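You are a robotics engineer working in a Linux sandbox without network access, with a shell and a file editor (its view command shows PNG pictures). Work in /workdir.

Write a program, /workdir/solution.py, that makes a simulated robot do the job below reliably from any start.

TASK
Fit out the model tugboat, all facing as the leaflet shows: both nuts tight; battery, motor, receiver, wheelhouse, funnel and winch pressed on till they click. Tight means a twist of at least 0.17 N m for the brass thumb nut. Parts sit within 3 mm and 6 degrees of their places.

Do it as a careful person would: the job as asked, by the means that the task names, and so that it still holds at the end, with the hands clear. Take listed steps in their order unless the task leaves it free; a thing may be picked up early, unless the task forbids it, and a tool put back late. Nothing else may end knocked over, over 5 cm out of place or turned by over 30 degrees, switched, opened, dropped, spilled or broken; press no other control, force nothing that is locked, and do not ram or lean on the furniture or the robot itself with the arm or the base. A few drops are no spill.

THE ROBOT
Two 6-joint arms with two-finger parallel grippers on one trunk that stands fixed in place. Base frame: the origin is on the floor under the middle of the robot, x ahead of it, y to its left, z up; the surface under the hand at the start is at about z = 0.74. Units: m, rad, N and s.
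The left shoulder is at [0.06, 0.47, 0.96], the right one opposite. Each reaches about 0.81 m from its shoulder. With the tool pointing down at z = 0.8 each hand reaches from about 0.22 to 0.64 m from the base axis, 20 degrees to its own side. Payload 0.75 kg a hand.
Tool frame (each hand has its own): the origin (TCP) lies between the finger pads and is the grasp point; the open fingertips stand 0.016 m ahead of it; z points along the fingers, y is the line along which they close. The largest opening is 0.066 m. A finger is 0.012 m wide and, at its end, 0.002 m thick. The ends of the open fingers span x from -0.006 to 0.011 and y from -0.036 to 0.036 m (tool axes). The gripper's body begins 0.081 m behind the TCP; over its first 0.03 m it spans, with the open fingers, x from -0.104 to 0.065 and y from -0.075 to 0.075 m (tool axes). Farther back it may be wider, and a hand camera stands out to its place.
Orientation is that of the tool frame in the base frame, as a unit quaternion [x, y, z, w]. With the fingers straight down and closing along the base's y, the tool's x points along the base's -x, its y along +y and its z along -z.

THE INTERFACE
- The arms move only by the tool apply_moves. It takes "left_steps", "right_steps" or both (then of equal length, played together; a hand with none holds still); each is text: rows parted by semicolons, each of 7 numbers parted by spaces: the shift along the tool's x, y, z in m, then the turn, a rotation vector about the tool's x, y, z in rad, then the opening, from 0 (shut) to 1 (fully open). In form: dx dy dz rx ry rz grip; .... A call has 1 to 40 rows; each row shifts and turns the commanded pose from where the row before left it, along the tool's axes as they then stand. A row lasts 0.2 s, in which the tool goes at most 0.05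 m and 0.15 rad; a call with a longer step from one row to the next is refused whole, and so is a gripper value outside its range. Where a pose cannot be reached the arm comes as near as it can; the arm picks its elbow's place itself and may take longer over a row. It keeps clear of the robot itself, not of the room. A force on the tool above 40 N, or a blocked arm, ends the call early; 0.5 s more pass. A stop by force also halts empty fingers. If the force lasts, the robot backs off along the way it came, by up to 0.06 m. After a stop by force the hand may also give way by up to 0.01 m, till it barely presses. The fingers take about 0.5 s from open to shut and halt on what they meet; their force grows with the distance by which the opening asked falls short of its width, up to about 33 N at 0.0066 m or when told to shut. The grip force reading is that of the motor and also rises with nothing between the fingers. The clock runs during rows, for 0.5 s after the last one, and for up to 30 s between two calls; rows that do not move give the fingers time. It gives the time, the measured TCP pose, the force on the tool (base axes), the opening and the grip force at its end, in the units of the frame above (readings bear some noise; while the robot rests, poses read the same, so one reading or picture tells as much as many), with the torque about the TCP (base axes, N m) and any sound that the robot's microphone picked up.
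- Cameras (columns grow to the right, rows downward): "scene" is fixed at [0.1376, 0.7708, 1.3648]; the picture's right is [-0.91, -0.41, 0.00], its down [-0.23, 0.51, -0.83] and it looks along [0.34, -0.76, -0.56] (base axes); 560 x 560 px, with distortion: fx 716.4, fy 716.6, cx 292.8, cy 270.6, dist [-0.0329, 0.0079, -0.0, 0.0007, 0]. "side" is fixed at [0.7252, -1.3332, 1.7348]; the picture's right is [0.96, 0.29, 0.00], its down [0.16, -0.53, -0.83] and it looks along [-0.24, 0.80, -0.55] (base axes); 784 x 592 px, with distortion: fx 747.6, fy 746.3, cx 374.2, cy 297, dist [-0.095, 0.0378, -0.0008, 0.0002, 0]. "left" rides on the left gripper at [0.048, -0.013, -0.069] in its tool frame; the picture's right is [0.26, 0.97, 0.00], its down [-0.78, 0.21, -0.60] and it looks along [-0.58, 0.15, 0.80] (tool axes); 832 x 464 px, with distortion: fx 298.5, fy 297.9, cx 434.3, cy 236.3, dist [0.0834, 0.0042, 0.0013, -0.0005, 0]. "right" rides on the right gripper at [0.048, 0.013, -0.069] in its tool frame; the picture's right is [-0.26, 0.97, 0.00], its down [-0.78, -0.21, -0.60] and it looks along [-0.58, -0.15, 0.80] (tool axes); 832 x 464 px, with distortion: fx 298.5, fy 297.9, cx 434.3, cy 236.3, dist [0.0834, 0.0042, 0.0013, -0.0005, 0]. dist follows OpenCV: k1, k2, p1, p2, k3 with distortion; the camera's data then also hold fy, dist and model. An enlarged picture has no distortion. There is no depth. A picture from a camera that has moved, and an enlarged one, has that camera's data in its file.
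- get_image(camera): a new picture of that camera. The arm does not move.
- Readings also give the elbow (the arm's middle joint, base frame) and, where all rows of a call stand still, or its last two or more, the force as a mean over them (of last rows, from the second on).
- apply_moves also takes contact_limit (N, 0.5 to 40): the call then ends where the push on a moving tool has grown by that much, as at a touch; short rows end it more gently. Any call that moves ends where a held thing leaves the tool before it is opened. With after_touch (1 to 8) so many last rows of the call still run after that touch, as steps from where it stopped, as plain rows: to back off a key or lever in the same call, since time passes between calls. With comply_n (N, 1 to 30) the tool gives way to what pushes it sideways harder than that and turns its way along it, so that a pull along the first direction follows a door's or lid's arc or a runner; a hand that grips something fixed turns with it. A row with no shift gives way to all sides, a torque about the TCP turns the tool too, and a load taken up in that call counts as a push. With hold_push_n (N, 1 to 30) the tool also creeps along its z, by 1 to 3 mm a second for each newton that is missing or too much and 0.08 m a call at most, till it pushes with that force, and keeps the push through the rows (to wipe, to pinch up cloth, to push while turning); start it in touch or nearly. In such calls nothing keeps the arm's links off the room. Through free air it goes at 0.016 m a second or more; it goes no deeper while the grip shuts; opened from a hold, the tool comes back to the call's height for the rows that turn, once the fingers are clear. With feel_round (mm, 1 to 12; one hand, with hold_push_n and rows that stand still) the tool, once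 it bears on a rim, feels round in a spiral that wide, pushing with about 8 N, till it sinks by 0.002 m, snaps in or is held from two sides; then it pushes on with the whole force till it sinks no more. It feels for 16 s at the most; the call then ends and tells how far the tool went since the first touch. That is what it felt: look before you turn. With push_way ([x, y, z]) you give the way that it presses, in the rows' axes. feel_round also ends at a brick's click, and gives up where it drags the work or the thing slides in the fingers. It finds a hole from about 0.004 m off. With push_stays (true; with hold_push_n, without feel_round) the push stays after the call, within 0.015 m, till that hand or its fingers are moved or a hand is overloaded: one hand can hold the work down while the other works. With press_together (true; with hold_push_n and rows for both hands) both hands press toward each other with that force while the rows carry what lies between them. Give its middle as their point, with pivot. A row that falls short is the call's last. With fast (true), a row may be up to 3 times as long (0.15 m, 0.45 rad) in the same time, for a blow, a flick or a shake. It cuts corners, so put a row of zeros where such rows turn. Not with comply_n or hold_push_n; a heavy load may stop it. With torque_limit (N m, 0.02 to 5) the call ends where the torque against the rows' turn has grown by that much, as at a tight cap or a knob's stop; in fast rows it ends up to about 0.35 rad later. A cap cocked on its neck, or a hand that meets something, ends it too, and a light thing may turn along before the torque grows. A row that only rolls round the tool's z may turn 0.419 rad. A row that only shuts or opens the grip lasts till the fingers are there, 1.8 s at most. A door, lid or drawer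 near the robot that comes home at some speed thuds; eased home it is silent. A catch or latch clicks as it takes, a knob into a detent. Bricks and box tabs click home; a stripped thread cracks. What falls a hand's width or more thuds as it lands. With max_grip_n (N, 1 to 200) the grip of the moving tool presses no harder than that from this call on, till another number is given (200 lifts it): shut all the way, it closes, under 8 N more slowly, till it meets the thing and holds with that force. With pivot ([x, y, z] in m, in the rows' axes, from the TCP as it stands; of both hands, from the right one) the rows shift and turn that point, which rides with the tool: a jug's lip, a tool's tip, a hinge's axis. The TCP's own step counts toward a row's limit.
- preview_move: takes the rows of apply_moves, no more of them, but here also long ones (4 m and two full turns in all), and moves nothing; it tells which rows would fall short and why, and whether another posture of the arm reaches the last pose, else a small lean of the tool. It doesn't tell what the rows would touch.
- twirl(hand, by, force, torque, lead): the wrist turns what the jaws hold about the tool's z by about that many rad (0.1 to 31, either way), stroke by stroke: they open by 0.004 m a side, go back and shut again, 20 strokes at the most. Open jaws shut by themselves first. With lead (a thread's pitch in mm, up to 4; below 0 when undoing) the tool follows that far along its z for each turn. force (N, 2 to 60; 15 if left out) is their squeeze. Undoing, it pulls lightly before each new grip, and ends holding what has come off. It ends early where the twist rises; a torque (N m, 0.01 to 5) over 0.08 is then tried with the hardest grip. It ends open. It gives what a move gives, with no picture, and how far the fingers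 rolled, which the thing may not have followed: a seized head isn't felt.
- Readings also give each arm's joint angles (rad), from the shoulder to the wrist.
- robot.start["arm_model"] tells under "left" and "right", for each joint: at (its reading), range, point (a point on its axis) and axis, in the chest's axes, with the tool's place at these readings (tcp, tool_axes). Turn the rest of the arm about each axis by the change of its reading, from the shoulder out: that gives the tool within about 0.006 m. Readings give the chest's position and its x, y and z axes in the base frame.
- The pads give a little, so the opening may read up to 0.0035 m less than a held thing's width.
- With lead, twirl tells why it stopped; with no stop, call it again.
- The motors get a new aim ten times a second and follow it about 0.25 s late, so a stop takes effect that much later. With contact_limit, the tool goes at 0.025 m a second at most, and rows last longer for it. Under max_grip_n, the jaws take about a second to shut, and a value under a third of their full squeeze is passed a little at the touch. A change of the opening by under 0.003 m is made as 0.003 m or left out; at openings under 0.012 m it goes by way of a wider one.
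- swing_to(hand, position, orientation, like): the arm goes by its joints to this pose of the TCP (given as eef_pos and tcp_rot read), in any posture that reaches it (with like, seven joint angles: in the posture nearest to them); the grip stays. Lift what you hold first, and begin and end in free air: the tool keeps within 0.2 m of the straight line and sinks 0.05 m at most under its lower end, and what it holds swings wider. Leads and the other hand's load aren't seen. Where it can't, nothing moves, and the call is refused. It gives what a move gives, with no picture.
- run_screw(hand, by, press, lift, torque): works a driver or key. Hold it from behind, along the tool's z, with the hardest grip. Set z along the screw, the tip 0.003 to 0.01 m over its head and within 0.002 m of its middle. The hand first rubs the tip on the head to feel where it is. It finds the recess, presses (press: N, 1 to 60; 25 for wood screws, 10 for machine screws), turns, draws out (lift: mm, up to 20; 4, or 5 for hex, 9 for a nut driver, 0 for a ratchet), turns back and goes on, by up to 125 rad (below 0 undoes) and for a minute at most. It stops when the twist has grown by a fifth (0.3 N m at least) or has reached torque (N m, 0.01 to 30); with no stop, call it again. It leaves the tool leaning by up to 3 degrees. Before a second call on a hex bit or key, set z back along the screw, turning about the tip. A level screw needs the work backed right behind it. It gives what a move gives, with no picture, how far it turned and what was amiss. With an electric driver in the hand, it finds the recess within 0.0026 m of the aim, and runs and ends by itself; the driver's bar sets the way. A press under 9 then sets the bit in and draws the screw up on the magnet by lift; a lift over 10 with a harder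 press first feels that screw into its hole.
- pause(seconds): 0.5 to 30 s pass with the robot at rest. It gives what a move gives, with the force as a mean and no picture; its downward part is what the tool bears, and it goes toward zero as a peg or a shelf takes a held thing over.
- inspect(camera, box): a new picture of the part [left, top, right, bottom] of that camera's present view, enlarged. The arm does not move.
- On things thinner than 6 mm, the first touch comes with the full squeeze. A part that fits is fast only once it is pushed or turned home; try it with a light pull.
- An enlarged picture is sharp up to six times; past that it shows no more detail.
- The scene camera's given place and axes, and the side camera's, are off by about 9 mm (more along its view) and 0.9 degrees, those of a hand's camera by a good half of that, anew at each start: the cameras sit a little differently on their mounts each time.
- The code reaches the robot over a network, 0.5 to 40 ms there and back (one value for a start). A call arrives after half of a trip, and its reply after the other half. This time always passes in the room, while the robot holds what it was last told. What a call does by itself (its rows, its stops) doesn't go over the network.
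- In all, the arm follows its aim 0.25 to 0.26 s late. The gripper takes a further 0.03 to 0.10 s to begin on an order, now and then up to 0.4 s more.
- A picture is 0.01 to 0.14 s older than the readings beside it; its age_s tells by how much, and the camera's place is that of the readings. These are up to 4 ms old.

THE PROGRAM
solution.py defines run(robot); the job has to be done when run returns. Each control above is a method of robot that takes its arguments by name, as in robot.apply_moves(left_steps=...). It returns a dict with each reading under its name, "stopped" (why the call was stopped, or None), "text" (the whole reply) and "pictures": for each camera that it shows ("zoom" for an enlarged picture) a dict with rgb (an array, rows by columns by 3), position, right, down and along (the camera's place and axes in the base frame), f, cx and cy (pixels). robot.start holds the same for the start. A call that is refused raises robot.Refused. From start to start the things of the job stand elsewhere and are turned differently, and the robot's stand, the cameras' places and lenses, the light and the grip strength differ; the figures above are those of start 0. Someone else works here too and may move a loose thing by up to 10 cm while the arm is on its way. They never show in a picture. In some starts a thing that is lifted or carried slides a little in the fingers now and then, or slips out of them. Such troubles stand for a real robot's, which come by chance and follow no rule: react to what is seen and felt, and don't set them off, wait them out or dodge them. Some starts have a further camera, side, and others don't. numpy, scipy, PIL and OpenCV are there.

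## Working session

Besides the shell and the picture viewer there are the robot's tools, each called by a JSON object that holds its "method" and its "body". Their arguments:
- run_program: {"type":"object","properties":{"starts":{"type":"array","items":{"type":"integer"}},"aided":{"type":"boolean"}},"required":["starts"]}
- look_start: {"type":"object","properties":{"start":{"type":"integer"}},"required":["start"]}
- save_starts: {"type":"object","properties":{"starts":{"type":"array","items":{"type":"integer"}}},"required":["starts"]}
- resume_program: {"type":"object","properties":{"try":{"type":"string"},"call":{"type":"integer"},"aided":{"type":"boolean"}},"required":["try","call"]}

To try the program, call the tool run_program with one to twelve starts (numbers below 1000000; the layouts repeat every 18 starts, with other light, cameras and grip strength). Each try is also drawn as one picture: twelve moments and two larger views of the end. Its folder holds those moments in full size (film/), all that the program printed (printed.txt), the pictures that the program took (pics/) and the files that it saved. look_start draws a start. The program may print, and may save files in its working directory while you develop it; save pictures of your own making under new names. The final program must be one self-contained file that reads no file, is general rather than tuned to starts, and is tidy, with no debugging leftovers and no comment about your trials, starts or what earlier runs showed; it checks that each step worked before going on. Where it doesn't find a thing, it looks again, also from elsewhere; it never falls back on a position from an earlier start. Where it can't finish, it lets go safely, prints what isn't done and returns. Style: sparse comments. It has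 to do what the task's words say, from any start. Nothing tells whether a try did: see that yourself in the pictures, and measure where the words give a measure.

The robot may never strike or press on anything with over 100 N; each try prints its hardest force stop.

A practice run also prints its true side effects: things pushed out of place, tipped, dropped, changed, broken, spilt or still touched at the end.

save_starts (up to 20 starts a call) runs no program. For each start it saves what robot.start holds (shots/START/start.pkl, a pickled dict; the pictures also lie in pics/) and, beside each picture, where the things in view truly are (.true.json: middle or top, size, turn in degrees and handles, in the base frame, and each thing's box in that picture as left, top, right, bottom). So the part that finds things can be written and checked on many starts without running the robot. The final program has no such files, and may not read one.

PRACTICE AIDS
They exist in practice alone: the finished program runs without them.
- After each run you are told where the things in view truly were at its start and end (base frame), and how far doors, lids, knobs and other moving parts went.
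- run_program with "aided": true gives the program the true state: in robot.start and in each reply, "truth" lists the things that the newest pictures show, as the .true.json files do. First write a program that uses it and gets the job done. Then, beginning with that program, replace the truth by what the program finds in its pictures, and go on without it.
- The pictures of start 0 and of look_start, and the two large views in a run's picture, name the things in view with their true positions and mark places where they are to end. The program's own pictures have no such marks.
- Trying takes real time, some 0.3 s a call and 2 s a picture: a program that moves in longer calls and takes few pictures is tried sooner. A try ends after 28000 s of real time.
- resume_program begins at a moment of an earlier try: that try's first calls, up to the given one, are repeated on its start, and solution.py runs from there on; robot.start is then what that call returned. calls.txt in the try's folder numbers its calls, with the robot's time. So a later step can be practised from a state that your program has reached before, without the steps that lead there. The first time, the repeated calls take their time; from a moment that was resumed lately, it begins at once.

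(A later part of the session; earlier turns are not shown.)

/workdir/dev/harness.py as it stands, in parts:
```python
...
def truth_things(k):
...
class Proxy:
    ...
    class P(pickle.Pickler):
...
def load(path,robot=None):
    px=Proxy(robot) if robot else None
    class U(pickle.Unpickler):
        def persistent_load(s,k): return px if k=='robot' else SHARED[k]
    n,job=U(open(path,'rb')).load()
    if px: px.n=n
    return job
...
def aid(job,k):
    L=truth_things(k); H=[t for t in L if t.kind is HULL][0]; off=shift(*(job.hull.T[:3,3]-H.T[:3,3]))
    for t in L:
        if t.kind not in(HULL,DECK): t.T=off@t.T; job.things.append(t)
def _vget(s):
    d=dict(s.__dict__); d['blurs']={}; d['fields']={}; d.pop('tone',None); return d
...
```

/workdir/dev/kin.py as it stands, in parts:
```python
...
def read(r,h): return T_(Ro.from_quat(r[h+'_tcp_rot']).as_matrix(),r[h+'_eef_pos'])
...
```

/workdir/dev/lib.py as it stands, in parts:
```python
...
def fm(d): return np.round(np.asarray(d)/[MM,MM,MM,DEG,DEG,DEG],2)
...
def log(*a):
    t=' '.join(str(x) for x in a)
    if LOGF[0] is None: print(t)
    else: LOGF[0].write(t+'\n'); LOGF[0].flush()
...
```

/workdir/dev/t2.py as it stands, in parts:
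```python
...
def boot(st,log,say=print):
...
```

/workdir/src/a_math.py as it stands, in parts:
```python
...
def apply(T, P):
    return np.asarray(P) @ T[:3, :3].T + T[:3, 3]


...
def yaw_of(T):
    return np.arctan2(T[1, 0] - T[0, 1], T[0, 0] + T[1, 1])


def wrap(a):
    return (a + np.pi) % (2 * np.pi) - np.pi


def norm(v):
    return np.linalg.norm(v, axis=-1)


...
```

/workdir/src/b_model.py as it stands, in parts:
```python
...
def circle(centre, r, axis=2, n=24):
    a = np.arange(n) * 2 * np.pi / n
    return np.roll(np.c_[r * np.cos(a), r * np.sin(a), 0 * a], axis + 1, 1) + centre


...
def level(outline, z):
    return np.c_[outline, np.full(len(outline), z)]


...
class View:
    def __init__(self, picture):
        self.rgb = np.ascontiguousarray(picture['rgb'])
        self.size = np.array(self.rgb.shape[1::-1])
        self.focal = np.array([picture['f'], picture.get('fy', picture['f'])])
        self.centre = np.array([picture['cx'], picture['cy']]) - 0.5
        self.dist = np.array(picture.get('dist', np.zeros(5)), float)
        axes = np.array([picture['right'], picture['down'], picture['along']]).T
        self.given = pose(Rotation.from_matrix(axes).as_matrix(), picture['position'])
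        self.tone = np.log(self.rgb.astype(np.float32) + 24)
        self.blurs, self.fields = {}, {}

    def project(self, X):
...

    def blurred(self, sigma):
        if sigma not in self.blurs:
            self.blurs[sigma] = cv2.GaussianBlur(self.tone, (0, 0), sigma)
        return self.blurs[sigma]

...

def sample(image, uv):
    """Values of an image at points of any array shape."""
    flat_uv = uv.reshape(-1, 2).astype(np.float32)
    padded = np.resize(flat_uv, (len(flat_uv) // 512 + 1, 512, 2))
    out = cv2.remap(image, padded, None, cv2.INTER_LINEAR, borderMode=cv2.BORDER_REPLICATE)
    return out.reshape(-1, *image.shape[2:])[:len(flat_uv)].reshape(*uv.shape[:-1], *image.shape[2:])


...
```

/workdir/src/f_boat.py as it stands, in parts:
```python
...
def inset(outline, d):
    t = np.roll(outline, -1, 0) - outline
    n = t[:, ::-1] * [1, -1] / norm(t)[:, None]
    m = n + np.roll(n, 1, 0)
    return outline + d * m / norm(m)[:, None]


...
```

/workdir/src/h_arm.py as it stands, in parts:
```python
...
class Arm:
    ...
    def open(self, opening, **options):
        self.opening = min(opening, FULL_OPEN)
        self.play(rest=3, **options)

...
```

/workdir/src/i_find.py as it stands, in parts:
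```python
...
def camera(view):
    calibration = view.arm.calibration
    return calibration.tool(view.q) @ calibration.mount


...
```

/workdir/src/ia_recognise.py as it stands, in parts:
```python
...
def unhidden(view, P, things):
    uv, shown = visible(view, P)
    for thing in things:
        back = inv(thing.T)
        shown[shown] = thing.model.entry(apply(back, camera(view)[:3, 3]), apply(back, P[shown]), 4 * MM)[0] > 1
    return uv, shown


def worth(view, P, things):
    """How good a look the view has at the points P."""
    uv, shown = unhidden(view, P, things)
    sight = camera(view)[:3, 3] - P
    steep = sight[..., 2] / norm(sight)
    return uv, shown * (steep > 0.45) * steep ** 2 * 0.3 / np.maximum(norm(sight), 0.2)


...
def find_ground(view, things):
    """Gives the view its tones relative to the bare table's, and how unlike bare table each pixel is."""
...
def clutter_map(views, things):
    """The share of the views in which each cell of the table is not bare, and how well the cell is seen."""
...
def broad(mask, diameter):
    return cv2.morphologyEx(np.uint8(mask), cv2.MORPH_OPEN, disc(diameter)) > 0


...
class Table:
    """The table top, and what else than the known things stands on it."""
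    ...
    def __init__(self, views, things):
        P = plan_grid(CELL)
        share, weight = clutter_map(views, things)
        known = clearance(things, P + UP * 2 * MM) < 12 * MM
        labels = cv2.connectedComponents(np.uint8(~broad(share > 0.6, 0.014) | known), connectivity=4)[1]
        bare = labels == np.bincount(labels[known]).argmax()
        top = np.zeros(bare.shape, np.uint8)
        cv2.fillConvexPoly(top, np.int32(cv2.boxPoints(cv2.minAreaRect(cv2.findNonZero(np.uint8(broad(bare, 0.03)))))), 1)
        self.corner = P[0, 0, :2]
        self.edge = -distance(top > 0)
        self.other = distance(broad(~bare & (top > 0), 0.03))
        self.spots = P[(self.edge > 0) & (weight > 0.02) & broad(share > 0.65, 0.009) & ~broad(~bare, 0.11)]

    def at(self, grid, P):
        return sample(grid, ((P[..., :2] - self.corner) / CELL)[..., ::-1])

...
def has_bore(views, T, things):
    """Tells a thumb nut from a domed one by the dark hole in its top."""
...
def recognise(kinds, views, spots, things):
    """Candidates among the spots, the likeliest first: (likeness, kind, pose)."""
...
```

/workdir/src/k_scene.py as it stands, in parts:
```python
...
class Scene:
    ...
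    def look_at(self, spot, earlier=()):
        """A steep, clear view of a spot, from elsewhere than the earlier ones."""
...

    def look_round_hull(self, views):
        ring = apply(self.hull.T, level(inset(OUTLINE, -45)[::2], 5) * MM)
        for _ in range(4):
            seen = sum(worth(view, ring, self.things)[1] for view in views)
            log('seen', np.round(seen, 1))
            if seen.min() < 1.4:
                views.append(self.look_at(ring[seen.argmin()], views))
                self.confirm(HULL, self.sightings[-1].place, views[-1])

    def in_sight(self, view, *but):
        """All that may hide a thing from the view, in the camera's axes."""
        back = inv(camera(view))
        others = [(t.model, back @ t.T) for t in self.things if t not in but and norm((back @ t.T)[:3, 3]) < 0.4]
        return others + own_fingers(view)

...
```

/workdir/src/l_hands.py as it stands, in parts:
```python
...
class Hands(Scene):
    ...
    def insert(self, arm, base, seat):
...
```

{"method": "run_program", "body": {"starts": [2,7,9,10,11,12,13,14,15,16,17], "aided": true}}

```text
start 2: the program ran to its end; ended at 102 s after 50 calls; force stops 0; side effects: none; picture: runs/019_start2/film.png
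truly, at the start (base frame, m): open tugboat hull middle [0.519, 0.167, 0.788], turned -88.0 degrees; green tugboat deck middle [0.357, 0.159, 0.754], turned -88.0 degrees; blue rudder servo middle [0.523, -0.207, 0.754], turned -27.0 degrees; ballast bar middle [0.591, -0.237, 0.748], turned -35.0 degrees; ballast bar middle [0.63, 0.138, 0.748], turned 61.0 degrees; yellow battery pack middle [0.614, 0.386, 0.754], turned -76.0 degrees; drive motor middle [0.49, 0.41, 0.755], turned -5.0 degrees; red radio receiver middle [0.659, 0.218, 0.748], turned 153.0 degrees; brass thumb nut middle [0.663, -0.062, 0.748], turned -127.0 degrees; brass thumb nut middle [0.405, -0.087, 0.748], turned -17.0 degrees; white wheelhouse middle [0.349, 0.406, 0.762], turned 152.0 degrees; orange funnel middle [0.641, 0.078, 0.761], turned -70.0 degrees; towing winch middle [0.383, -0.238, 0.753], turned -174.0 degrees; capstan drum middle [0.493, -0.29, 0.778], turned -90.0 degrees
truly, at the end (base frame, m): open tugboat hull middle [0.519, 0.167, 0.788], turned -88.0 degrees; green tugboat deck middle [0.357, 0.159, 0.754], turned -88.0 degrees; blue rudder servo middle [0.523, -0.207, 0.754], turned -27.0 degrees; ballast bar middle [0.591, -0.237, 0.748], turned -35.0 degrees; ballast bar middle [0.63, 0.138, 0.748], turned 61.0 degrees; yellow battery pack middle [0.614, 0.386, 0.754], turned -76.0 degrees; drive motor middle [0.49, 0.41, 0.755], turned -5.0 degrees; red radio receiver middle [0.659, 0.218, 0.748], turned 153.0 degrees; brass thumb nut middle [0.663, -0.062, 0.748], turned -127.0 degrees; brass thumb nut middle [0.405, -0.087, 0.748], turned -17.0 degrees; white wheelhouse middle [0.349, 0.406, 0.762], turned 152.0 degrees; orange funnel middle [0.641, 0.078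, 0.761], turned -70.0 degrees; towing winch middle [0.383, -0.238, 0.753], turned -174.0 degrees; capstan drum middle [0.493, -0.29, 0.778], turned -90.0 degrees; planked capstan base middle [0.503, -0.45, 0.798], turned -90.0 degrees; capstan leaflet middle [0.812, -0.45, 0.873], turned -90.0 degrees

start 7: the program ran to its end; ended at 119 s after 49 calls; force stops 0; side effects: none; picture: runs/019_start7/film.png
truly, at the start (base frame, m): open tugboat hull middle [0.534, 0.239, 0.788], turned 84.0 degrees; green tugboat deck middle [0.311, 0.162, 0.754], turned -90.0 degrees; blue rudder servo middle [0.509, -0.255, 0.754], turned -79.0 degrees; ballast bar middle [0.502, -0.117, 0.748], turned 2.0 degrees; ballast bar middle [0.416, 0.189, 0.748], turned 117.0 degrees; yellow battery pack middle [0.415, 0.339, 0.754], turned -120.0 degrees; drive motor middle [0.507, 0.452, 0.755], turned 59.0 degrees; red radio receiver middle [0.244, 0.375, 0.748], turned 143.0 degrees; brass thumb nut middle [0.451, -0.014, 0.748], turned 142.0 degrees; brass thumb nut middle [0.576, 0.029, 0.748], turned 145.0 degrees; white wheelhouse middle [0.352, 0.421, 0.762], turned -110.0 degrees; orange funnel middle [0.409, 0.041, 0.761], turned 59.0 degrees; towing winch middle [0.302, -0.097, 0.753], turned -101.0 degrees; capstan drum middle [0.443, -0.29, 0.778], turned -90.0 degrees; planked capstan base middle [0.453, -0.45, 0.798], turned -90.0 degrees; brass crown nut middle [0.313, -0.48, 0.748], turned 90.0 degrees
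truly, at the end (base frame, m): open tugboat hull middle [0.534, 0.239, 0.788], turned 84.0 degrees; green tugboat deck middle [0.311, 0.162, 0.754], turned -90.0 degrees; blue rudder servo middle [0.509, -0.255, 0.754], turned -79.0 degrees; ballast bar middle [0.502, -0.117, 0.748], turned 2.0 degrees; ballast bar middle [0.416, 0.189, 0.748], turned 117.0 degrees; yellow battery pack middle [0.415, 0.339, 0.754], turned -120.0 degrees; drive motor middle [0.507, 0.452, 0.755], turned 59.0 degrees; red radio receiver middle [0.244, 0.375, 0.748], turned 143.0 degrees; brass thumb nut middle [0.451, -0.014, 0.748], turned 142.0 degrees; brass thumb nut middle [0.576, 0.029, 0.748], turned 145.0 degrees; white wheelhouse middle [0.352, 0.421, 0.762], turned -110.0 degrees; orange funnel middle [0.409, 0.041, 0.761], turned 59.0 degrees; towing winch middle [0.302, -0.097, 0.753], turned -101.0 degrees; brass crown nut middle [0.313, -0.48, 0.748], turned 90.0 degrees; planked capstan base middle [0.453, -0.45, 0.798], turned -90.0 degrees; capstan bar middle [0.348, -0.675, 0.757], turned -88.0 degrees

start 9: the program ran to its end; ended at 81 s after 44 calls; force stops 0; side effects: none; picture: runs/019_start9/film.png
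truly, at the start (base frame, m): open tugboat hull middle [0.47, -0.06, 0.788], turned -91.0 degrees; green tugboat deck middle [0.296, -0.069, 0.754], turned -88.0 degrees; blue rudder servo middle [0.283, -0.298, 0.754], turned 17.0 degrees; ballast bar middle [0.449, -0.301, 0.748], turned 49.0 degrees; ballast bar middle [0.349, -0.351, 0.748], turned 159.0 degrees; yellow battery pack middle [0.372, 0.206, 0.754], turned 106.0 degrees; drive motor middle [0.463, 0.168, 0.755], turned -158.0 degrees; red radio receiver middle [0.272, 0.192, 0.748], turned -170.0 degrees; brass thumb nut middle [0.454, -0.404, 0.748], turned 151.0 degrees; brass thumb nut middle [0.6, -0.292, 0.748], turned -151.0 degrees; white wheelhouse middle [0.598, 0.023, 0.762], turned -84.0 degrees; orange funnel middle [0.286, -0.411, 0.761], turned 67.0 degrees; towing winch middle [0.621, -0.137, 0.753], turned -159.0 degrees; capstan drum middle [0.443, -0.49, 0.778], turned -90.0 degrees; planked capstan base middle [0.453, -0.65, 0.798], turned -90.0 degrees
truly, at the end (base frame, m): open tugboat hull middle [0.47, -0.06, 0.788], turned -91.0 degrees; green tugboat deck middle [0.296, -0.069, 0.754], turned -88.0 degrees; blue rudder servo middle [0.283, -0.298, 0.754], turned 17.0 degrees; ballast bar middle [0.449, -0.301, 0.748], turned 49.0 degrees; ballast bar middle [0.349, -0.351, 0.748], turned 159.0 degrees; yellow battery pack middle [0.372, 0.206, 0.754], turned 106.0 degrees; drive motor middle [0.463, 0.168, 0.755], turned -158.0 degrees; red radio receiver middle [0.272, 0.192, 0.748], turned -170.0 degrees; brass thumb nut middle [0.454, -0.404, 0.748], turned 151.0 degrees; brass thumb nut middle [0.6, -0.292, 0.748], turned -151.0 degrees; white wheelhouse middle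 [0.598, 0.023, 0.762], turned -84.0 degrees; orange funnel middle [0.286, -0.411, 0.761], turned 67.0 degrees; towing winch middle [0.621, -0.137, 0.753], turned -159.0 degrees; capstan drum middle [0.443, -0.49, 0.778], turned -90.0 degrees; planked capstan base middle [0.453, -0.65, 0.798], turned -90.0 degrees; brass crown nut middle [0.313, -0.68, 0.748], turned 90.0 degrees

start 10: the program ran to its end; ended at 82 s after 44 calls; force stops 0; side effects: none; picture: runs/019_start10/film.png
truly, at the start (base frame, m): open tugboat hull middle [0.455, 0.152, 0.788], turned -88.0 degrees; green tugboat deck middle [0.29, 0.181, 0.754], turned -90.0 degrees; blue rudder servo middle [0.313, -0.032, 0.754], turned -65.0 degrees; ballast bar middle [0.584, 0.06, 0.748], turned -15.0 degrees; ballast bar middle [0.463, -0.089, 0.748], turned -67.0 degrees; yellow battery pack middle [0.422, 0.355, 0.754], turned 173.0 degrees; drive motor middle [0.562, 0.374, 0.755], turned 89.0 degrees; red radio receiver middle [0.553, 0.236, 0.748], turned 16.0 degrees; brass thumb nut middle [0.366, -0.136, 0.748], turned -109.0 degrees; brass thumb nut middle [0.559, -0.026, 0.748], turned 146.0 degrees; white wheelhouse middle [0.37, 0.418, 0.762], turned 1.0 degrees; orange funnel middle [0.623, -0.101, 0.761], turned -48.0 degrees; towing winch middle [0.577, -0.166, 0.753], turned 24.0 degrees; capstan drum middle [0.443, -0.29, 0.778], turned -90.0 degrees; tugboat leaflet middle [0.765, 0.056, 0.873], turned -92.0 degrees
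truly, at the end (base frame, m): open tugboat hull middle [0.455, 0.152, 0.788], turned -88.0 degrees; green tugboat deck middle [0.29, 0.181, 0.754], turned -90.0 degrees; blue rudder servo middle [0.313, -0.032, 0.754], turned -65.0 degrees; ballast bar middle [0.584, 0.06, 0.748], turned -15.0 degrees; ballast bar middle [0.463, -0.089, 0.748], turned -67.0 degrees; yellow battery pack middle [0.422, 0.355, 0.754], turned 173.0 degrees; drive motor middle [0.562, 0.374, 0.755], turned 89.0 degrees; red radio receiver middle [0.553, 0.236, 0.748], turned 16.0 degrees; brass thumb nut middle [0.366, -0.136, 0.748], turned -109.0 degrees; brass thumb nut middle [0.559, -0.026, 0.748], turned 146.0 degrees; white wheelhouse middle [0.37, 0.418, 0.762], turned 1.0 degrees; orange funnel middle [0.623, -0.101, 0.761], turned -48.0 degrees; towing winch middle [0.577, -0.166, 0.753], turned 24.0 degrees; capstan drum middle [0.443, -0.29, 0.778], turned -90.0 degrees; brass crown nut middle [0.313, -0.48, 0.748], turned 90.0 degrees; planked capstan base middle [0.453, -0.45, 0.798], turned -90.0 degrees

start 11: the program ran to its end; ended at 106 s after 53 calls; force stops 0; side effects: none; picture: runs/019_start11/film.png
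truly, at the start (base frame, m): open tugboat hull middle [0.453, 0.032, 0.788], turned -86.0 degrees; green tugboat deck middle [0.288, 0.078, 0.754], turned -88.0 degrees; blue rudder servo middle [0.279, -0.219, 0.754], turned 12.0 degrees; ballast bar middle [0.626, -0.293, 0.748], turned -156.0 degrees; ballast bar middle [0.421, -0.233, 0.748], turned 50.0 degrees; yellow battery pack middle [0.61, 0.107, 0.754], turned 1.0 degrees; drive motor middle [0.53, 0.244, 0.755], turned 10.0 degrees; red radio receiver middle [0.426, 0.281, 0.748], turned 156.0 degrees; brass thumb nut middle [0.355, -0.229, 0.748], turned 143.0 degrees; brass thumb nut middle [0.485, -0.277, 0.748], turned -141.0 degrees; white wheelhouse middle [0.306, 0.348, 0.762], turned -83.0 degrees; orange funnel middle [0.559, -0.138, 0.761], turned 176.0 degrees; towing winch middle [0.562, 0.184, 0.753], turned -150.0 degrees; capstan drum middle [0.443, -0.39, 0.778], turned -90.0 degrees
truly, at the end (base frame, m): open tugboat hull middle [0.453, 0.032, 0.788], turned -86.0 degrees; green tugboat deck middle [0.288, 0.078, 0.754], turned -88.0 degrees; blue rudder servo middle [0.279, -0.219, 0.754], turned 12.0 degrees; ballast bar middle [0.626, -0.293, 0.748], turned -156.0 degrees; ballast bar middle [0.421, -0.233, 0.748], turned 50.0 degrees; yellow battery pack middle [0.61, 0.107, 0.754], turned 1.0 degrees; drive motor middle [0.53, 0.244, 0.755], turned 10.0 degrees; red radio receiver middle [0.426, 0.281, 0.748], turned 156.0 degrees; brass thumb nut middle [0.355, -0.229, 0.748], turned 143.0 degrees; brass thumb nut middle [0.485, -0.277, 0.748], turned -141.0 degrees; white wheelhouse middle [0.306, 0.348, 0.762], turned -83.0 degrees; orange funnel middle [0.559, -0.138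, 0.761], turned 176.0 degrees; towing winch middle [0.562, 0.184, 0.753], turned -150.0 degrees; brass crown nut middle [0.313, -0.58, 0.748], turned 90.0 degrees; capstan drum middle [0.443, -0.39, 0.778], turned -90.0 degrees; planked capstan base middle [0.453, -0.55, 0.798], turned -90.0 degrees

start 12: the program did not end by itself; ended at 104 s after 49 calls; force stops 0; side effects: none; picture: runs/019_start12/film.png
truly, at the start (base frame, m): open tugboat hull middle [0.468, 0.062, 0.788], turned -92.0 degrees; green tugboat deck middle [0.287, 0.06, 0.754], turned -89.0 degrees; blue rudder servo middle [0.566, -0.092, 0.754], turned 7.0 degrees; ballast bar middle [0.463, -0.201, 0.748], turned 94.0 degrees; ballast bar middle [0.398, -0.157, 0.748], turned -149.0 degrees; yellow battery pack middle [0.319, 0.269, 0.754], turned 89.0 degrees; drive motor middle [0.571, 0.282, 0.755], turned -112.0 degrees; red radio receiver middle [0.449, 0.29, 0.748], turned -84.0 degrees; brass thumb nut middle [0.721, -0.176, 0.748], turned 77.0 degrees; brass thumb nut middle [0.254, -0.213, 0.748], turned -165.0 degrees; white wheelhouse middle [0.576, 0.179, 0.762], turned 9.0 degrees; orange funnel middle [0.575, -0.035, 0.761], turned 177.0 degrees; towing winch middle [0.409, -0.238, 0.753], turned 175.0 degrees; tugboat leaflet middle [0.748, 0.111, 0.873], turned -92.0 degrees; capstan drum middle [0.443, -0.39, 0.778], turned -90.0 degrees
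truly, at the end (base frame, m): open tugboat hull middle [0.468, 0.062, 0.788], turned -92.0 degrees; green tugboat deck middle [0.287, 0.06, 0.754], turned -89.0 degrees; blue rudder servo middle [0.566, -0.092, 0.754], turned 7.0 degrees; ballast bar middle [0.463, -0.201, 0.748], turned 94.0 degrees; ballast bar middle [0.398, -0.157, 0.748], turned -149.0 degrees; yellow battery pack middle [0.319, 0.269, 0.754], turned 89.0 degrees; drive motor middle [0.571, 0.282, 0.755], turned -112.0 degrees; red radio receiver middle [0.449, 0.29, 0.748], turned -84.0 degrees; brass thumb nut middle [0.721, -0.176, 0.748], turned 77.0 degrees; brass thumb nut middle [0.254, -0.213, 0.748], turned -165.0 degrees; white wheelhouse middle [0.576, 0.179, 0.762], turned 9.0 degrees; orange funnel middle [0.575, -0.035, 0.761], turned 177.0 degrees; towing winch middle [0.409, -0.238, 0.753], turned 175.0 degrees; tugboat leaflet middle [0.748, 0.111, 0.873], turned -92.0 degrees; brass crown nut middle [0.313, -0.58, 0.748], turned 90.0 degrees; capstan drum middle [0.443, -0.39, 0.778], turned -90.0 degrees

start 13: the program ran to its end; ended at 129 s after 53 calls; force stops 0; side effects: none; picture: runs/019_start13/film.png
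truly, at the start (base frame, m): open tugboat hull middle [0.426, 0.137, 0.788], turned -90.0 degrees; green tugboat deck middle [0.28, 0.097, 0.754], turned -91.0 degrees; blue rudder servo middle [0.312, -0.185, 0.754], turned 143.0 degrees; ballast bar middle [0.317, -0.132, 0.748], turned 75.0 degrees; ballast bar middle [0.542, 0.139, 0.748], turned 132.0 degrees; yellow battery pack middle [0.533, 0.283, 0.754], turned 156.0 degrees; drive motor middle [0.404, 0.346, 0.755], turned -18.0 degrees; red radio receiver middle [0.54, 0.064, 0.748], turned 90.0 degrees; brass thumb nut middle [0.389, -0.102, 0.748], turned 37.0 degrees; brass thumb nut middle [0.564, 0.013, 0.748], turned -115.0 degrees; white wheelhouse middle [0.307, 0.342, 0.762], turned 22.0 degrees; orange funnel middle [0.534, -0.161, 0.761], turned 120.0 degrees; towing winch middle [0.381, -0.268, 0.753], turned 133.0 degrees; capstan drum middle [0.393, -0.34, 0.778], turned -90.0 degrees; tugboat leaflet middle [0.71, 0.158, 0.873], turned -93.0 degrees
truly, at the end (base frame, m): open tugboat hull middle [0.426, 0.137, 0.788], turned -90.0 degrees; green tugboat deck middle [0.28, 0.097, 0.754], turned -91.0 degrees; blue rudder servo middle [0.312, -0.185, 0.754], turned 143.0 degrees; ballast bar middle [0.317, -0.132, 0.748], turned 75.0 degrees; ballast bar middle [0.542, 0.139, 0.748], turned 132.0 degrees; yellow battery pack middle [0.533, 0.283, 0.754], turned 156.0 degrees; drive motor middle [0.404, 0.346, 0.755], turned -18.0 degrees; red radio receiver middle [0.54, 0.064, 0.748], turned 90.0 degrees; brass thumb nut middle [0.389, -0.102, 0.748], turned 37.0 degrees; brass thumb nut middle [0.564, 0.013, 0.748], turned -115.0 degrees; white wheelhouse middle [0.307, 0.342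, 0.762], turned 22.0 degrees; orange funnel middle [0.534, -0.161, 0.761], turned 120.0 degrees; towing winch middle [0.381, -0.268, 0.753], turned 133.0 degrees; brass crown nut middle [0.263, -0.53, 0.748], turned 90.0 degrees; planked capstan base middle [0.403, -0.5, 0.798], turned -90.0 degrees; capstan drum middle [0.393, -0.34, 0.778], turned -90.0 degrees

start 14: the program ran to its end; ended at 121 s after 53 calls; force stops 0; side effects: none; picture: runs/019_start14/film.png
truly, at the start (base frame, m): open tugboat hull middle [0.518, 0.011, 0.788], turned -90.0 degrees; green tugboat deck middle [0.375, 0.003, 0.754], turned -91.0 degrees; blue rudder servo middle [0.531, -0.267, 0.754], turned 163.0 degrees; ballast bar middle [0.478, -0.22, 0.748], turned -170.0 degrees; ballast bar middle [0.699, -0.249, 0.748], turned -129.0 degrees; yellow battery pack middle [0.43, 0.254, 0.754], turned -150.0 degrees; drive motor middle [0.624, 0.199, 0.755], turned 150.0 degrees; red radio receiver middle [0.578, 0.269, 0.748], turned 24.0 degrees; brass thumb nut middle [0.335, -0.303, 0.748], turned -64.0 degrees; brass thumb nut middle [0.359, -0.219, 0.748], turned -67.0 degrees; white wheelhouse middle [0.312, 0.265, 0.762], turned 146.0 degrees; orange funnel middle [0.611, -0.171, 0.761], turned 27.0 degrees; towing winch middle [0.604, -0.313, 0.753], turned 124.0 degrees; capstan drum middle [0.493, -0.44, 0.778], turned -90.0 degrees
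truly, at the end (base frame, m): open tugboat hull middle [0.518, 0.011, 0.788], turned -90.0 degrees; green tugboat deck middle [0.375, 0.003, 0.754], turned -91.0 degrees; blue rudder servo middle [0.531, -0.267, 0.754], turned 163.0 degrees; ballast bar middle [0.478, -0.22, 0.748], turned -170.0 degrees; ballast bar middle [0.699, -0.249, 0.748], turned -129.0 degrees; yellow battery pack middle [0.43, 0.254, 0.754], turned -150.0 degrees; drive motor middle [0.624, 0.199, 0.755], turned 150.0 degrees; red radio receiver middle [0.578, 0.269, 0.748], turned 24.0 degrees; brass thumb nut middle [0.335, -0.303, 0.748], turned -64.0 degrees; brass thumb nut middle [0.359, -0.219, 0.748], turned -67.0 degrees; white wheelhouse middle [0.312, 0.265, 0.762], turned 146.0 degrees; orange funnel middle [0.611, -0.171, 0.761], turned 27.0 degrees; towing winch middle [0.604, -0.313, 0.753], turned 124.0 degrees; capstan drum middle [0.493, -0.44, 0.778], turned -90.0 degrees; tugboat leaflet middle [0.806, 0.022, 0.873], turned -90.0 degrees

start 15: the program ran to its end; ended at 119 s after 52 calls; force stops 0; side effects: none; picture: runs/019_start15/film.png
truly, at the start (base frame, m): open tugboat hull middle [0.469, 0.096, 0.788], turned -92.0 degrees; green tugboat deck middle [0.304, 0.028, 0.754], turned 96.0 degrees; blue rudder servo middle [0.582, 0.137, 0.754], turned -80.0 degrees; ballast bar middle [0.495, -0.109, 0.748], turned -46.0 degrees; ballast bar middle [0.607, -0.077, 0.748], turned -45.0 degrees; yellow battery pack middle [0.356, 0.317, 0.754], turned -55.0 degrees; drive motor middle [0.455, 0.321, 0.755], turned -121.0 degrees; red radio receiver middle [0.258, 0.261, 0.748], turned -153.0 degrees; brass thumb nut middle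 [0.374, -0.267, 0.748], turned 69.0 degrees; brass thumb nut middle [0.442, -0.268, 0.748], turned -133.0 degrees; white wheelhouse middle [0.594, 0.209, 0.762], turned -61.0 degrees; orange funnel middle [0.558, -0.284, 0.761], turned -160.0 degrees; towing winch middle [0.346, -0.187, 0.753], turned -36.0 degrees; capstan drum middle [0.443, -0.39, 0.778], turned -90.0 degrees; tugboat leaflet middle [0.756, 0.034, 0.873], turned -92.0 degrees
truly, at the end (base frame, m): open tugboat hull middle [0.469, 0.096, 0.788], turned -92.0 degrees; green tugboat deck middle [0.304, 0.028, 0.754], turned 96.0 degrees; blue rudder servo middle [0.582, 0.137, 0.754], turned -80.0 degrees; ballast bar middle [0.495, -0.109, 0.748], turned -46.0 degrees; ballast bar middle [0.607, -0.077, 0.748], turned -45.0 degrees; yellow battery pack middle [0.356, 0.317, 0.754], turned -55.0 degrees; drive motor middle [0.455, 0.321, 0.755], turned -121.0 degrees; red radio receiver middle [0.258, 0.261, 0.748], turned -153.0 degrees; brass thumb nut middle [0.374, -0.267, 0.748], turned 69.0 degrees; brass thumb nut middle [0.442, -0.268, 0.748], turned -133.0 degrees; white wheelhouse middle [0.594, 0.209, 0.762], turned -61.0 degrees; orange funnel middle [0.558, -0.284, 0.761], turned -160.0 degrees; towing winch middle [0.346, -0.187, 0.753], turned -36.0 degrees; capstan drum middle [0.443, -0.39, 0.778], turned -90.0 degrees; tugboat leaflet middle [0.756, 0.034, 0.873], turned -92.0 degrees

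start 16: the program ran to its end; ended at 99 s after 49 calls; force stops 0; side effects: none; picture: runs/019_start16/film.png
truly, at the start (base frame, m): open tugboat hull middle [0.509, -0.023, 0.788], turned -91.0 degrees; green tugboat deck middle [0.325, 0.039, 0.754], turned 92.0 degrees; blue rudder servo middle [0.46, -0.271, 0.754], turned -174.0 degrees; ballast bar middle [0.63, -0.099, 0.748], turned 98.0 degrees; ballast bar middle [0.502, -0.244, 0.748], turned -86.0 degrees; yellow battery pack middle [0.441, 0.225, 0.754], turned 13.0 degrees; drive motor middle [0.279, 0.238, 0.755], turned -6.0 degrees; red radio receiver middle [0.529, 0.225, 0.748], turned 74.0 degrees; brass thumb nut middle [0.348, -0.25, 0.748], turned 59.0 degrees; brass thumb nut middle [0.25, -0.187, 0.748], turned 144.0 degrees; white wheelhouse middle [0.665, 0.195, 0.762], turned -117.0 degrees; orange funnel middle [0.425, -0.383, 0.761], turned -72.0 degrees; towing winch middle [0.291, -0.304, 0.753], turned 40.0 degrees
truly, at the end (base frame, m): open tugboat hull middle [0.509, -0.023, 0.788], turned -91.0 degrees; green tugboat deck middle [0.325, 0.039, 0.754], turned 92.0 degrees; blue rudder servo middle [0.46, -0.271, 0.754], turned -174.0 degrees; ballast bar middle [0.63, -0.099, 0.748], turned 98.0 degrees; ballast bar middle [0.502, -0.244, 0.748], turned -86.0 degrees; yellow battery pack middle [0.441, 0.225, 0.754], turned 13.0 degrees; drive motor middle [0.279, 0.238, 0.755], turned -6.0 degrees; red radio receiver middle [0.529, 0.225, 0.748], turned 74.0 degrees; brass thumb nut middle [0.348, -0.25, 0.748], turned 59.0 degrees; brass thumb nut middle [0.25, -0.187, 0.748], turned 144.0 degrees; white wheelhouse middle [0.665,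 0.195, 0.762], turned -117.0 degrees; orange funnel middle [0.425, -0.383, 0.761], turned -72.0 degrees; towing winch middle [0.291, -0.304, 0.753], turned 40.0 degrees; capstan drum middle [0.443, -0.49, 0.778], turned -90.0 degrees; brass crown nut middle [0.313, -0.68, 0.748], turned 90.0 degrees; planked capstan base middle [0.453, -0.65, 0.798], turned -90.0 degrees

start 17: the program ran to its end; ended at 86 s after 44 calls; force stops 0; side effects: none; picture: runs/019_start17/film.png
truly, at the start (base frame, m): open tugboat hull middle [0.461, 0.141, 0.788], turned -86.0 degrees; green tugboat deck middle [0.3, 0.094, 0.754], turned -85.0 degrees; blue rudder servo middle [0.363, -0.226, 0.754], turned 63.0 degrees; ballast bar middle [0.586, -0.179, 0.748], turned -128.0 degrees; ballast bar middle [0.607, 0.091, 0.748], turned 148.0 degrees; yellow battery pack middle [0.587, 0.368, 0.754], turned -84.0 degrees; drive motor middle [0.613, 0.17, 0.755], turned -121.0 degrees; red radio receiver middle [0.309, 0.293, 0.748], turned -81.0 degrees; brass thumb nut middle [0.478, -0.065, 0.748], turned 47.0 degrees; brass thumb nut middle [0.464, -0.119, 0.748], turned -35.0 degrees; white wheelhouse middle [0.4, 0.357, 0.762], turned -160.0 degrees; orange funnel middle [0.318, -0.104, 0.761], turned -176.0 degrees; towing winch middle [0.552, -0.115, 0.753], turned -138.0 degrees; capstan drum middle [0.443, -0.34, 0.778], turned -90.0 degrees
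truly, at the end (base frame, m): open tugboat hull middle [0.461, 0.141, 0.788], turned -86.0 degrees; green tugboat deck middle [0.3, 0.094, 0.754], turned -85.0 degrees; blue rudder servo middle [0.363, -0.226, 0.754], turned 63.0 degrees; ballast bar middle [0.586, -0.179, 0.748], turned -128.0 degrees; ballast bar middle [0.607, 0.091, 0.748], turned 148.0 degrees; yellow battery pack middle [0.587, 0.368, 0.754], turned -84.0 degrees; drive motor middle [0.613, 0.17, 0.755], turned -121.0 degrees; red radio receiver middle [0.309, 0.293, 0.748], turned -81.0 degrees; brass thumb nut middle [0.478, -0.065, 0.748], turned 47.0 degrees; brass thumb nut middle [0.464, -0.119, 0.748], turned -35.0 degrees; white wheelhouse middle [0.4, 0.357, 0.762], turned -160.0 degrees; orange funnel middle [0.318, -0.104, 0.761], turned -176.0 degrees; towing winch middle [0.552, -0.115, 0.753], turned -138.0 degrees; capstan drum middle [0.443, -0.34, 0.778], turned -90.0 degrees; brass crown nut middle [0.313, -0.53, 0.748], turned 90.0 degrees; planked capstan base middle [0.453, -0.5, 0.798], turned -90.0 degrees
```

```bash
cd /workdir; tail -n 6 runs/019_start12/printed.txt | cut -c1-250; cat runs/019_start12/log.txt | cut -c1-200; grep -h -v -e seen -e time -e checkpoint runs/019_*/log.txt | cut -c1-200; cat > dev/d4.py <<'E'
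from harness import *
SMALL=[k for k in KINDS if k is not DECK]
ims=[]
for d in sys.argv[1:]:
    k=int(d.split('start')[1]); job=load(f'runs/{d}/boot.pkl'); t0=time.time()
    for v in job.views: find_ground(v,job.things)
    tb=Table(job.views,job.things); S=tb.spots; t1=time.time()
    F=recognise(SMALL,job.views,S,job.things); t2=time.time()
    base=list(job.things); aid(job,k); out=[]
    for t in job.things:
        if t.kind not in SMALL: continue
        near=[f for f in F if norm((f[2]-t.T)[:2,3])<.012]; own=[f for f in near if f[1] is t.kind]; rival=[f for f in near if f[1] is not t.kind]
        if not own: out.append(t.kind.name[:3]+':MISS'); continue
        e=min(abs(wrap(yaw_of(own[0][2])-yaw_of(t.T)-a)) for a in t.kind.turns)/DEG
        fa=[f for f in F if f[1] is t.kind and all(norm((f[2]-u.T)[:2,3])>.025 for u in job.things if u.kind in SMALL)]
        out.append('%s %.0f/%.0f/%.0f%s'%(t.kind.name[:3],own[0][0]*100,rival[0][0]*100,fa[0][0]*100,' YAW%d'%e if e>12 else ''))
    import lib; B=[]; lib.log=lambda *a:B.append(a[-1]); got=[]
    for f in F:
        if f[1] is NUT and f[0]>.5 and all(norm((f[2]-g)[:2,3])>.03 for g in got): got.append(f[2]); has_bore(job.views,f[2],base)
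    print(k,len(S),'%.0fs'%(t2-t0),' | '.join(sorted(out)),np.array(B),flush=True)
E
cd runs; L=$(ls -d 019_start* | grep -v start12); cd ..; python3 dev/d4.py $L
```

```text
seen [4.8 5.  4.2 3.3 2.2 1.3 0.3 0.2 0.  0.  0.  0.7 1.4 2.1 3.5]
seen [4.8 5.  4.2 3.3 2.2 1.3 0.3 0.2 0.  0.  0.  0.7 1.4 2.1 3.5]
10 10151 29s bal 43/25/41 | bal 55/32/41 | bat 78/47/47 | fun 59/46/34 | mot 60/38/36 | rec 73/47/41 | ser 55/21/30 | thu 59/40/56 | thu 77/51/56 | whe 57/25/23 | win 60/44/35 [0.4  0.37 0.   0.08]
11 7818 23s bal 53/30/41 | bal 54/34/41 | bat 76/39/42 | fun 71/46/48 | mot 56/34/40 | rec 77/46/49 | ser 62/20/22 | thu 62/37/74 | thu 64/40/74 | whe 55/24/26 | win 68/44/47 [0.   0.37 0.35 0.  ]
13 8158 23s bal 52/29/38 | bal:MISS | bat:MISS | fun 70/45/47 | mot 50/36/39 | rec:MISS | ser 63/17/23 | thu 65/42/75 | thu:MISS | whe 60/27/27 | win 66/43/48 [0.   0.39]
14 8646 23s bal 56/24/42 | bal 62/36/42 | bat 74/34/42 | fun 71/45/46 | mot 55/35/37 | rec 74/49/48 | ser 62/19/20 | thu 58/39/72 | thu 71/44/72 | whe 49/21/27 | win 67/45/46 [0.05 0.36 0.35 0.12]
15 7927 21s bal 50/36/37 | bal 53/26/37 | bat 76/47/41 | fun 69/42/49 | mot 56/34/36 | rec 77/46/50 | ser 65/24/19 | thu 61/39/76 | thu 64/39/76 | whe 58/31/26 | win 63/45/47 [0.   0.4  0.33 0.12]
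16 8955 22s bal 49/28/35 | bal 51/27/35 | bat 76/46/47 | fun 66/42/44 | mot:MISS | rec 68/42/47 | ser 66/15/26 | thu 56/36/71 | thu 73/44/71 | whe 46/25/29 | win 66/44/45 [0.35 0.   0.4  0.08]
17 8594 22s bal 26/16/38 YAW22 | bal 47/35/38 | bat:MISS | fun 62/36/45 | mot:MISS | rec 75/47/48 | ser 66/17/24 | thu 73/42/73 | thu 77/48/73 | whe 58/23/23 | win 66/46/48 [0.33 0.   0.4 ]
2 8780 21s bal 52/29/38 | bal:MISS | bat 79/45/49 | fun 46/43/43 | mot 56/35/39 | rec 37/30/49 YAW22 | ser 65/16/27 | thu 76/45/74 | thu 78/50/74 | whe 58/28/24 | win 63/44/51 [0.39 0.4  0.   0.07]
7 9553 23s bal 46/25/40 | bal 53/28/40 | bat 75/37/45 | fun 60/37/42 | mot 54/32/36 | rec 77/48/50 | ser 61/15/20 | thu 74/46/75 | thu 78/50/75 | whe 59/28/22 | win 64/47/48 [0.4  0.   0.4  0.07]
9 8544 21s bal 50/28/40 | bal 54/27/40 | bat 78/47/45 | fun 68/47/47 | mot 52/29/37 | rec 71/46/48 | ser 63/21/20 | thu 74/46/71 | thu 78/49/71 | whe 54/27/29 | win 65/41/46 [0.39 0.4  0.02]
```

```bash
cd /workdir; tail -n3 runs/019_start12/calls.txt | cut -c1-200; cat > dev/d3.py <<'E'
from harness import *
ims=[]
for d in sys.argv[1:]:
    k=int(d.split('start')[1]); job=load(f'runs/{d}/boot.pkl')
    for v in job.views: find_ground(v,job.things)
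    tb=Table(job.views,job.things); c,w=clutter_map(job.views,job.things)
    im=cv2.cvtColor((c*255).astype(np.uint8),cv2.COLOR_GRAY2BGR); im[w<.02]=(120,0,0)
    im[tb.other<0]=im[tb.other<0]*[.5,.5,1]; im[abs(tb.edge)<.003]=(0,255,255)
    ij=np.round((tb.spots[:,:2]-tb.corner)/CELL).astype(int); im[ij[:,0],ij[:,1]]=(0,200,0)
    for v in job.views[20:]: p=(camera(v)[:2,3]-tb.corner)/CELL; cv2.circle(im,(int(p[1]),int(p[0])),4,(255,0,255),-1)
    H=[t for t in truth_things(k) if t.kind is HULL][0]; print(k,fm(gap(H.T,job.hull.T)))
    ims.append(im[::-1,::-1])
cv2.imwrite('v/a.png',np.vstack([np.hstack(ims[i:i+2]) for i in range(0,len(ims),2)]))
E
python3 dev/d3.py 019_start13 019_start17 019_start16 019_start2; cat runs/019_start13/log.txt | cut -c1-150
```

```text
47 97.6 s get_image
48 103.2 s apply_moves
49 104.2 s get_image
13 [ 1.38  3.98  0.    0.    0.   -0.46]
17 [ 0.63  1.75  0.    0.    0.   -0.09]
16 [-4.33  3.04  0.    0.    0.    0.68]
2 [-4.28 -0.65  0.    0.    0.    0.35]
seen [2.3 2.2 2.9 3.8 5.  4.1 4.2 5.1 7.2 6.3 0.  0.  4.  3.3 2.7]
seen [2.5 2.2 2.9 3.8 5.  4.1 4.2 5.4 7.5 6.8 0.  0.  4.4 3.6 2.9]
seen [2.5 2.2 2.9 3.9 5.  4.1 4.4 5.4 8.  7.3 0.  0.  4.4 3.6 2.9]
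seen [2.5 2.2 2.9 3.9 5.  4.1 4.4 6.2 8.9 8.3 0.  0.  4.9 3.9 2.9]
time 274.0074396133423
== checkpoint boot call 53
```

View /workdir/v/a.png

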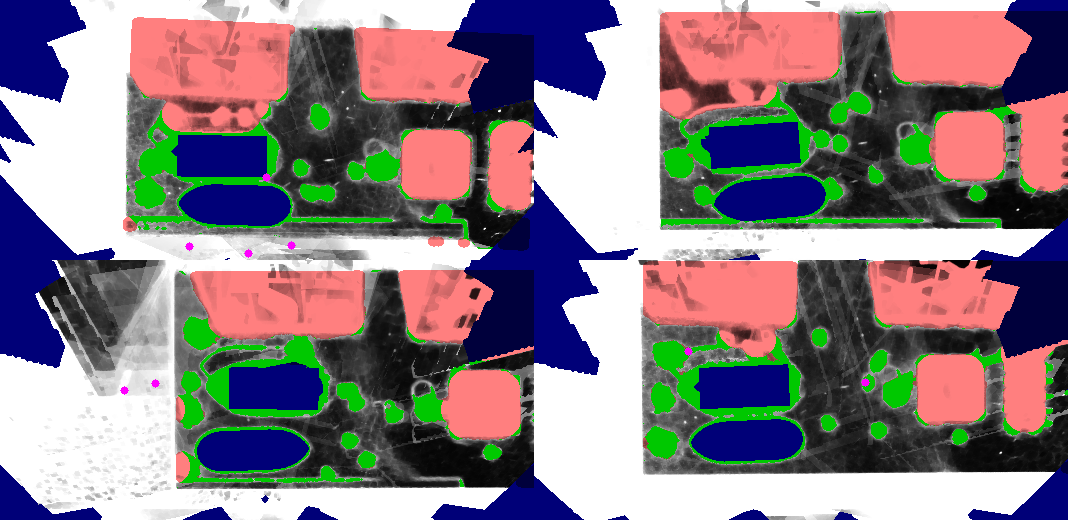

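```bash
cd /workdir; python3 - <<'E'
import re
s=open('src/b_model.py').read()
s=s.replace('''        self.tone = np.log(self.rgb.astype(np.float32) + 24)
        self.blurs, self.fields = {}, {}
''','')
a=s.index('    def blurred(self'); b=s.index('def sample(')
s=s[:a]+'''    @functools.lru_cache(6)
    def blurred(self, sigma):
        return cv2.GaussianBlur(np.log(self.rgb.astype(np.float32) + 24), (0, 0), sigma)

    @functools.lru_cache(4)
    def field(self, sigma):
        """Edges as vectors of doubled angle, of length near 1 where they are distinct."""
        if sigma:
            return cv2.GaussianBlur(self.field(0), (0, 0), sigma) * max(1, sigma / 1.6)
        gx = cv2.Sobel(self.blurred(1.2), cv2.CV_32F, 1, 0, scale=1 / 8)
        gy = cv2.Sobel(self.blurred(1.2), cv2.CV_32F, 0, 1, scale=1 / 8)
        xx, yy, xy = (gx * gx).sum(2), (gy * gy).sum(2), (gx * gy).sum(2)
        return np.dstack([xx - yy, 2 * xy]) / (xx + yy + 0.035 ** 2)[..., None]


'''+s[b:]
open('src/b_model.py','w').write(s)
s=open('dev/harness.py').read()
s=s[:s.index('def _vget')]+'''def _vget(s): return {k:v for k,v in s.__dict__.items() if k not in('blurs','fields','tone','relative','clutter')}
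View.__getstate__=_vget
'''
open('dev/harness.py','w').write(s)
s=open('src/ia_recognise.py').read()
s=s.replace("apply(back, P[shown]), 4 * MM)[0] > 1","apply(back, P[shown]), 7 * MM)[0] > 1")
s=s.replace('''        self.spots = P[(self.edge > 0) & (weight > 0.02) & broad(share > 0.65, 0.009) & ~broad(~bare, 0.11)]
''','''        self.spots = P[(self.edge > 0) & broad((share > 0.65) & (weight > 0.02), 0.015) & ~known
                       & ~broad((share > 0.6) & ~known, 0.12)]
        self.bare = np.float32((share < 0.55) | known)
''')
open('src/ia_recognise.py','w').write(s)
s=open('src/k_scene.py').read()
a=s.index('    def look_round_hull'); b=s.index('    def in_sight')
s=s[:a]+'''    def look_behind_hull(self, views):
        spots = [p for p in apply(self.hull.T, level(inset(OUTLINE, -45), 5) * MM) if p[0] > self.hull.T[0, 3] + 0.07]
        for _ in range(3):
            seen = sum(worth(view, np.array(spots), self.things)[1] for view in views)
            if seen.min() < 1.5:
                views.append(self.look_at(spots[seen.argmin()], views))

'''+s[b:]
open('src/k_scene.py','w').write(s)
s=open('dev/d4.py').read()
s=s.replace("t2=time.time()\n","t2=time.time()\n    F=sorted([(f[0]+0.25*(tb.at(tb.bare,f[2][:3,3]+circle(0,f[1].radius+.018)).mean()-1),*f[1:]) for f in F],key=lambda f:-f[0])\n")
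s=s.replace("        out.append('%s %.0f","        if t.kind is BAR: fb=np.round(fa[0][2][:2,3],2)\n        out.append('%s %.0f").replace("np.array(B),","np.array(B),fb,")
open('dev/d4.py','w').write(s)
E
(python3 dev/d4.py 019_start{2,7,9,10,11,13,14,15} > v/o1.txt &  python3 dev/d4.py 019_start{16,17} 018_start{0,1,3,4,5,6,8} > v/o2.txt; wait); cat v/o1.txt v/o2.txt | sed 's/ | / /g'
```

```text
Still running in the background as job /tmp/bash_jobs.1000/2f5c93d03fb1 (pid 8059).
```

```bash
cd /workdir; cat v/o1.txt v/o2.txt | sed 's/ | / /g'; free -m; ps aux --sort=-%mem | head -4 | cut -c1-150
```

```text
2 8934 131s bal 31/14/28 bal 50/27/28 bat 63/20/35 fun 58/34/43 mot 51/23/29 rec 66/33/49 ser 63/14/18 thu 74/45/73 thu 75/50/73 whe 48/17/18 win 67/45/50 [0.39 0.4  0.  ] [0.55 0.33]
7 11090 125s bal 43/22/30 bal 50/26/30 bat 70/28/38 fun 49/33/42 mot 44/18/23 rec 72/40/49 ser 48/8/9 thu 73/50/74 thu 74/46/74 whe 52/20/17 win 63/47/48 [0.  0.4 0.4] [0.59 0.39]
9 9503 159s bal 47/24/30 bal 53/27/30 bat 76/30/38 fun 54/35/46 mot 45/22/31 rec 66/40/48 ser 58/22/10 thu 73/46/67 thu 74/49/67 whe 40/12/26 win 50/28/46 [0.39 0.4  0.02] [ 0.84 -0.54]
16 7722 123s bal 29/9/25 bal 46/22/25 bat 62/23/36 fun 58/36/44 mot 30/7/29 rec 64/34/46 ser 56/8/12 thu 52/33/67 thu 69/44/67 whe 30/11/23 win 65/44/44 [0.35 0.   0.4 ] [0.55 0.14]
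17 8507 97s bal 41/22/28 bal 43/29/28 bat 63/22/30 fun 58/32/44 mot 43/26/26 rec 75/45/46 ser 63/15/16 thu 65/38/72 thu 70/43/72 whe 47/10/18 win 60/41/46 [0.   0.33 0.4 ] [0.49 0.3 ]
0 13434 194s bal 42/28/27 bal 46/29/27 bat 66/32/34 fun 56/32/46 mot 58/27/25 rec 73/44/48 ser 48/12/14 thu 46/30/71 thu 74/44/71 whe 47/13/19 win 65/42/47 [0.4  0.01] [ 0.54 -0.08]
               total        used        free      shared  buff/cache   available
Mem:            3984        1397        2368          13         440        2587
Swap:              0           0           0
USER       PID %CPU %MEM    VSZ   RSS TTY      STAT START   TIME COMMAND
```

```bash
kill -- -$(cat /tmp/bash_jobs.1000/2f5c93d03fb1/pid); cd /workdir; export OMP_NUM_THREADS=1 OPENBLAS_NUM_THREADS=1; sed -i '1i import os; os.environ.setdefault("OPENBLAS_NUM_THREADS","1")' dev/lib.py; (python3 dev/d4.py 019_start{10,11,13,14,15} > v/o1.txt &  python3 dev/d4.py 018_start{1,3,4,5,6,8} > v/o2.txt; wait); cat v/o1.txt v/o2.txt | sed 's/ | / /g'
```

```text
10 14064 33s bal 43/25/29 bal 51/27/29 bat 65/26/34 fun 42/31/27 mot 55/30/15 rec 63/35/33 ser 53/20/22 thu 57/40/48 thu 76/51/48 whe 44/10/10 win 48/35/30 [0.4  0.37] [0.51 0.3 ]
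11 6230 19s bal 51/28/28 bal 53/31/28 bat 67/30/32 fun 59/38/47 mot 49/23/25 rec 77/45/48 ser 58/15/13 thu 61/36/73 thu 63/39/73 whe 46/13/20 win 62/38/47 [0.   0.38 0.35] [0.48 0.19]
13 8780 23s bal 33/23/24 bal 48/24/24 bat 57/22/29 fun 58/39/38 mot 40/18/24 rec 54/26/42 ser 56/12/9 thu 63/36/65 thu 63/42/65 whe 48/13/18 win 60/38/42 [0.   0.39 0.4 ] [0.36 0.18]
14 9151 22s bal 57/23/30 bal 62/36/30 bat 67/28/36 fun 54/28/41 mot 49/24/28 rec 73/43/43 ser 57/17/10 thu 44/35/67 thu 69/45/67 whe 43/10/21 win 65/45/42 [0.36 0.05] [0.45 0.1 ]
15 6351 20s bal 42/25/32 bal 51/22/32 bat 69/26/33 fun 59/34/48 mot 45/19/26 rec 73/40/48 ser 53/13/10 thu 58/39/74 thu 63/38/74 whe 43/15/21 win 62/45/47 [0.   0.4  0.33] [0.44 0.24]
1 14008 30s bal 40/18/28 bal 48/33/28 bat 74/32/33 fun 50/31/44 mot 45/21/25 rec 70/34/48 ser 61/24/20 thu 64/42/71 thu 80/47/71 whe 45/12/20 win 68/47/44 [0.39 0.01 0.4 ] [0.5  0.23]
3 8357 22s bal 44/18/30 bal 65/35/30 bat 62/25/32 fun 48/31/41 mot 40/16/22 rec 73/40/43 ser 44/4/10 thu 56/35/73 thu 74/45/73 whe 56/18/16 win 52/34/43 [0.39 0.01 0.4 ] [0.44 0.31]
4 13519 27s bal 45/23/27 bal 54/29/27 bat 56/24/30 fun 50/26/42 mot 39/12/22 rec 56/25/45 ser 51/13/13 thu 55/32/73 thu 60/37/73 whe 33/7/19 win 56/42/46 [0.   0.4  0.39] [0.53 0.3 ]
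5 9078 24s bal 37/23/29 bal 49/25/29 bat 60/21/30 fun 41/21/41 mot 52/30/23 rec 73/34/45 ser 54/13/16 thu 53/37/70 thu 61/40/70 whe 48/15/17 win 50/40/46 [0.02 0.4  0.4 ] [0.52 0.24]
6 14876 28s bal 48/26/30 bal 50/23/30 bat 65/22/32 fun 59/36/43 mot 43/18/24 rec 75/39/46 ser 62/15/18 thu 55/33/75 thu 68/42/75 whe 47/22/18 win 69/49/46 [0.   0.39 0.4 ] [0.41 0.34]
8 11970 27s bal 43/23/29 bal 55/26/29 bat 59/25/31 fun 63/38/32 mot 45/25/22 rec 69/38/40 ser 47/18/13 thu 55/33/58 thu 60/46/58 whe 56/19/18 win 51/36/38 [0.4  0.02 0.35] [0.45 0.35]
```

```bash
cd /workdir; python3 - <<'E'
import sys; sys.path.insert(0,'dev')
from harness import *
st=pickle.load(open('shots/0/start.pkl','rb')); v=View(st['pictures']['side']); im=v.rgb[:,:,::-1].copy()
for x in(0,.1,.2):
  for y in(-.3,0,.3):
    for z in(.74,.95):
        u=v.project(apply(inv(v.given),np.array([x,y,z]))); cv2.circle(im,tuple(u.astype(int)),2,(0,255,255) if z>.9 else (255,255,0),-1)
cv2.imwrite('v/a.png',cv2.resize((255*(im[100:480,80:560]/255.)**.6).astype(np.uint8),None,fx=1.6,fy=1.6)); print(len(FINGER_POINTS),len(BODY_POINTS))
E
```

```text
309 360
```

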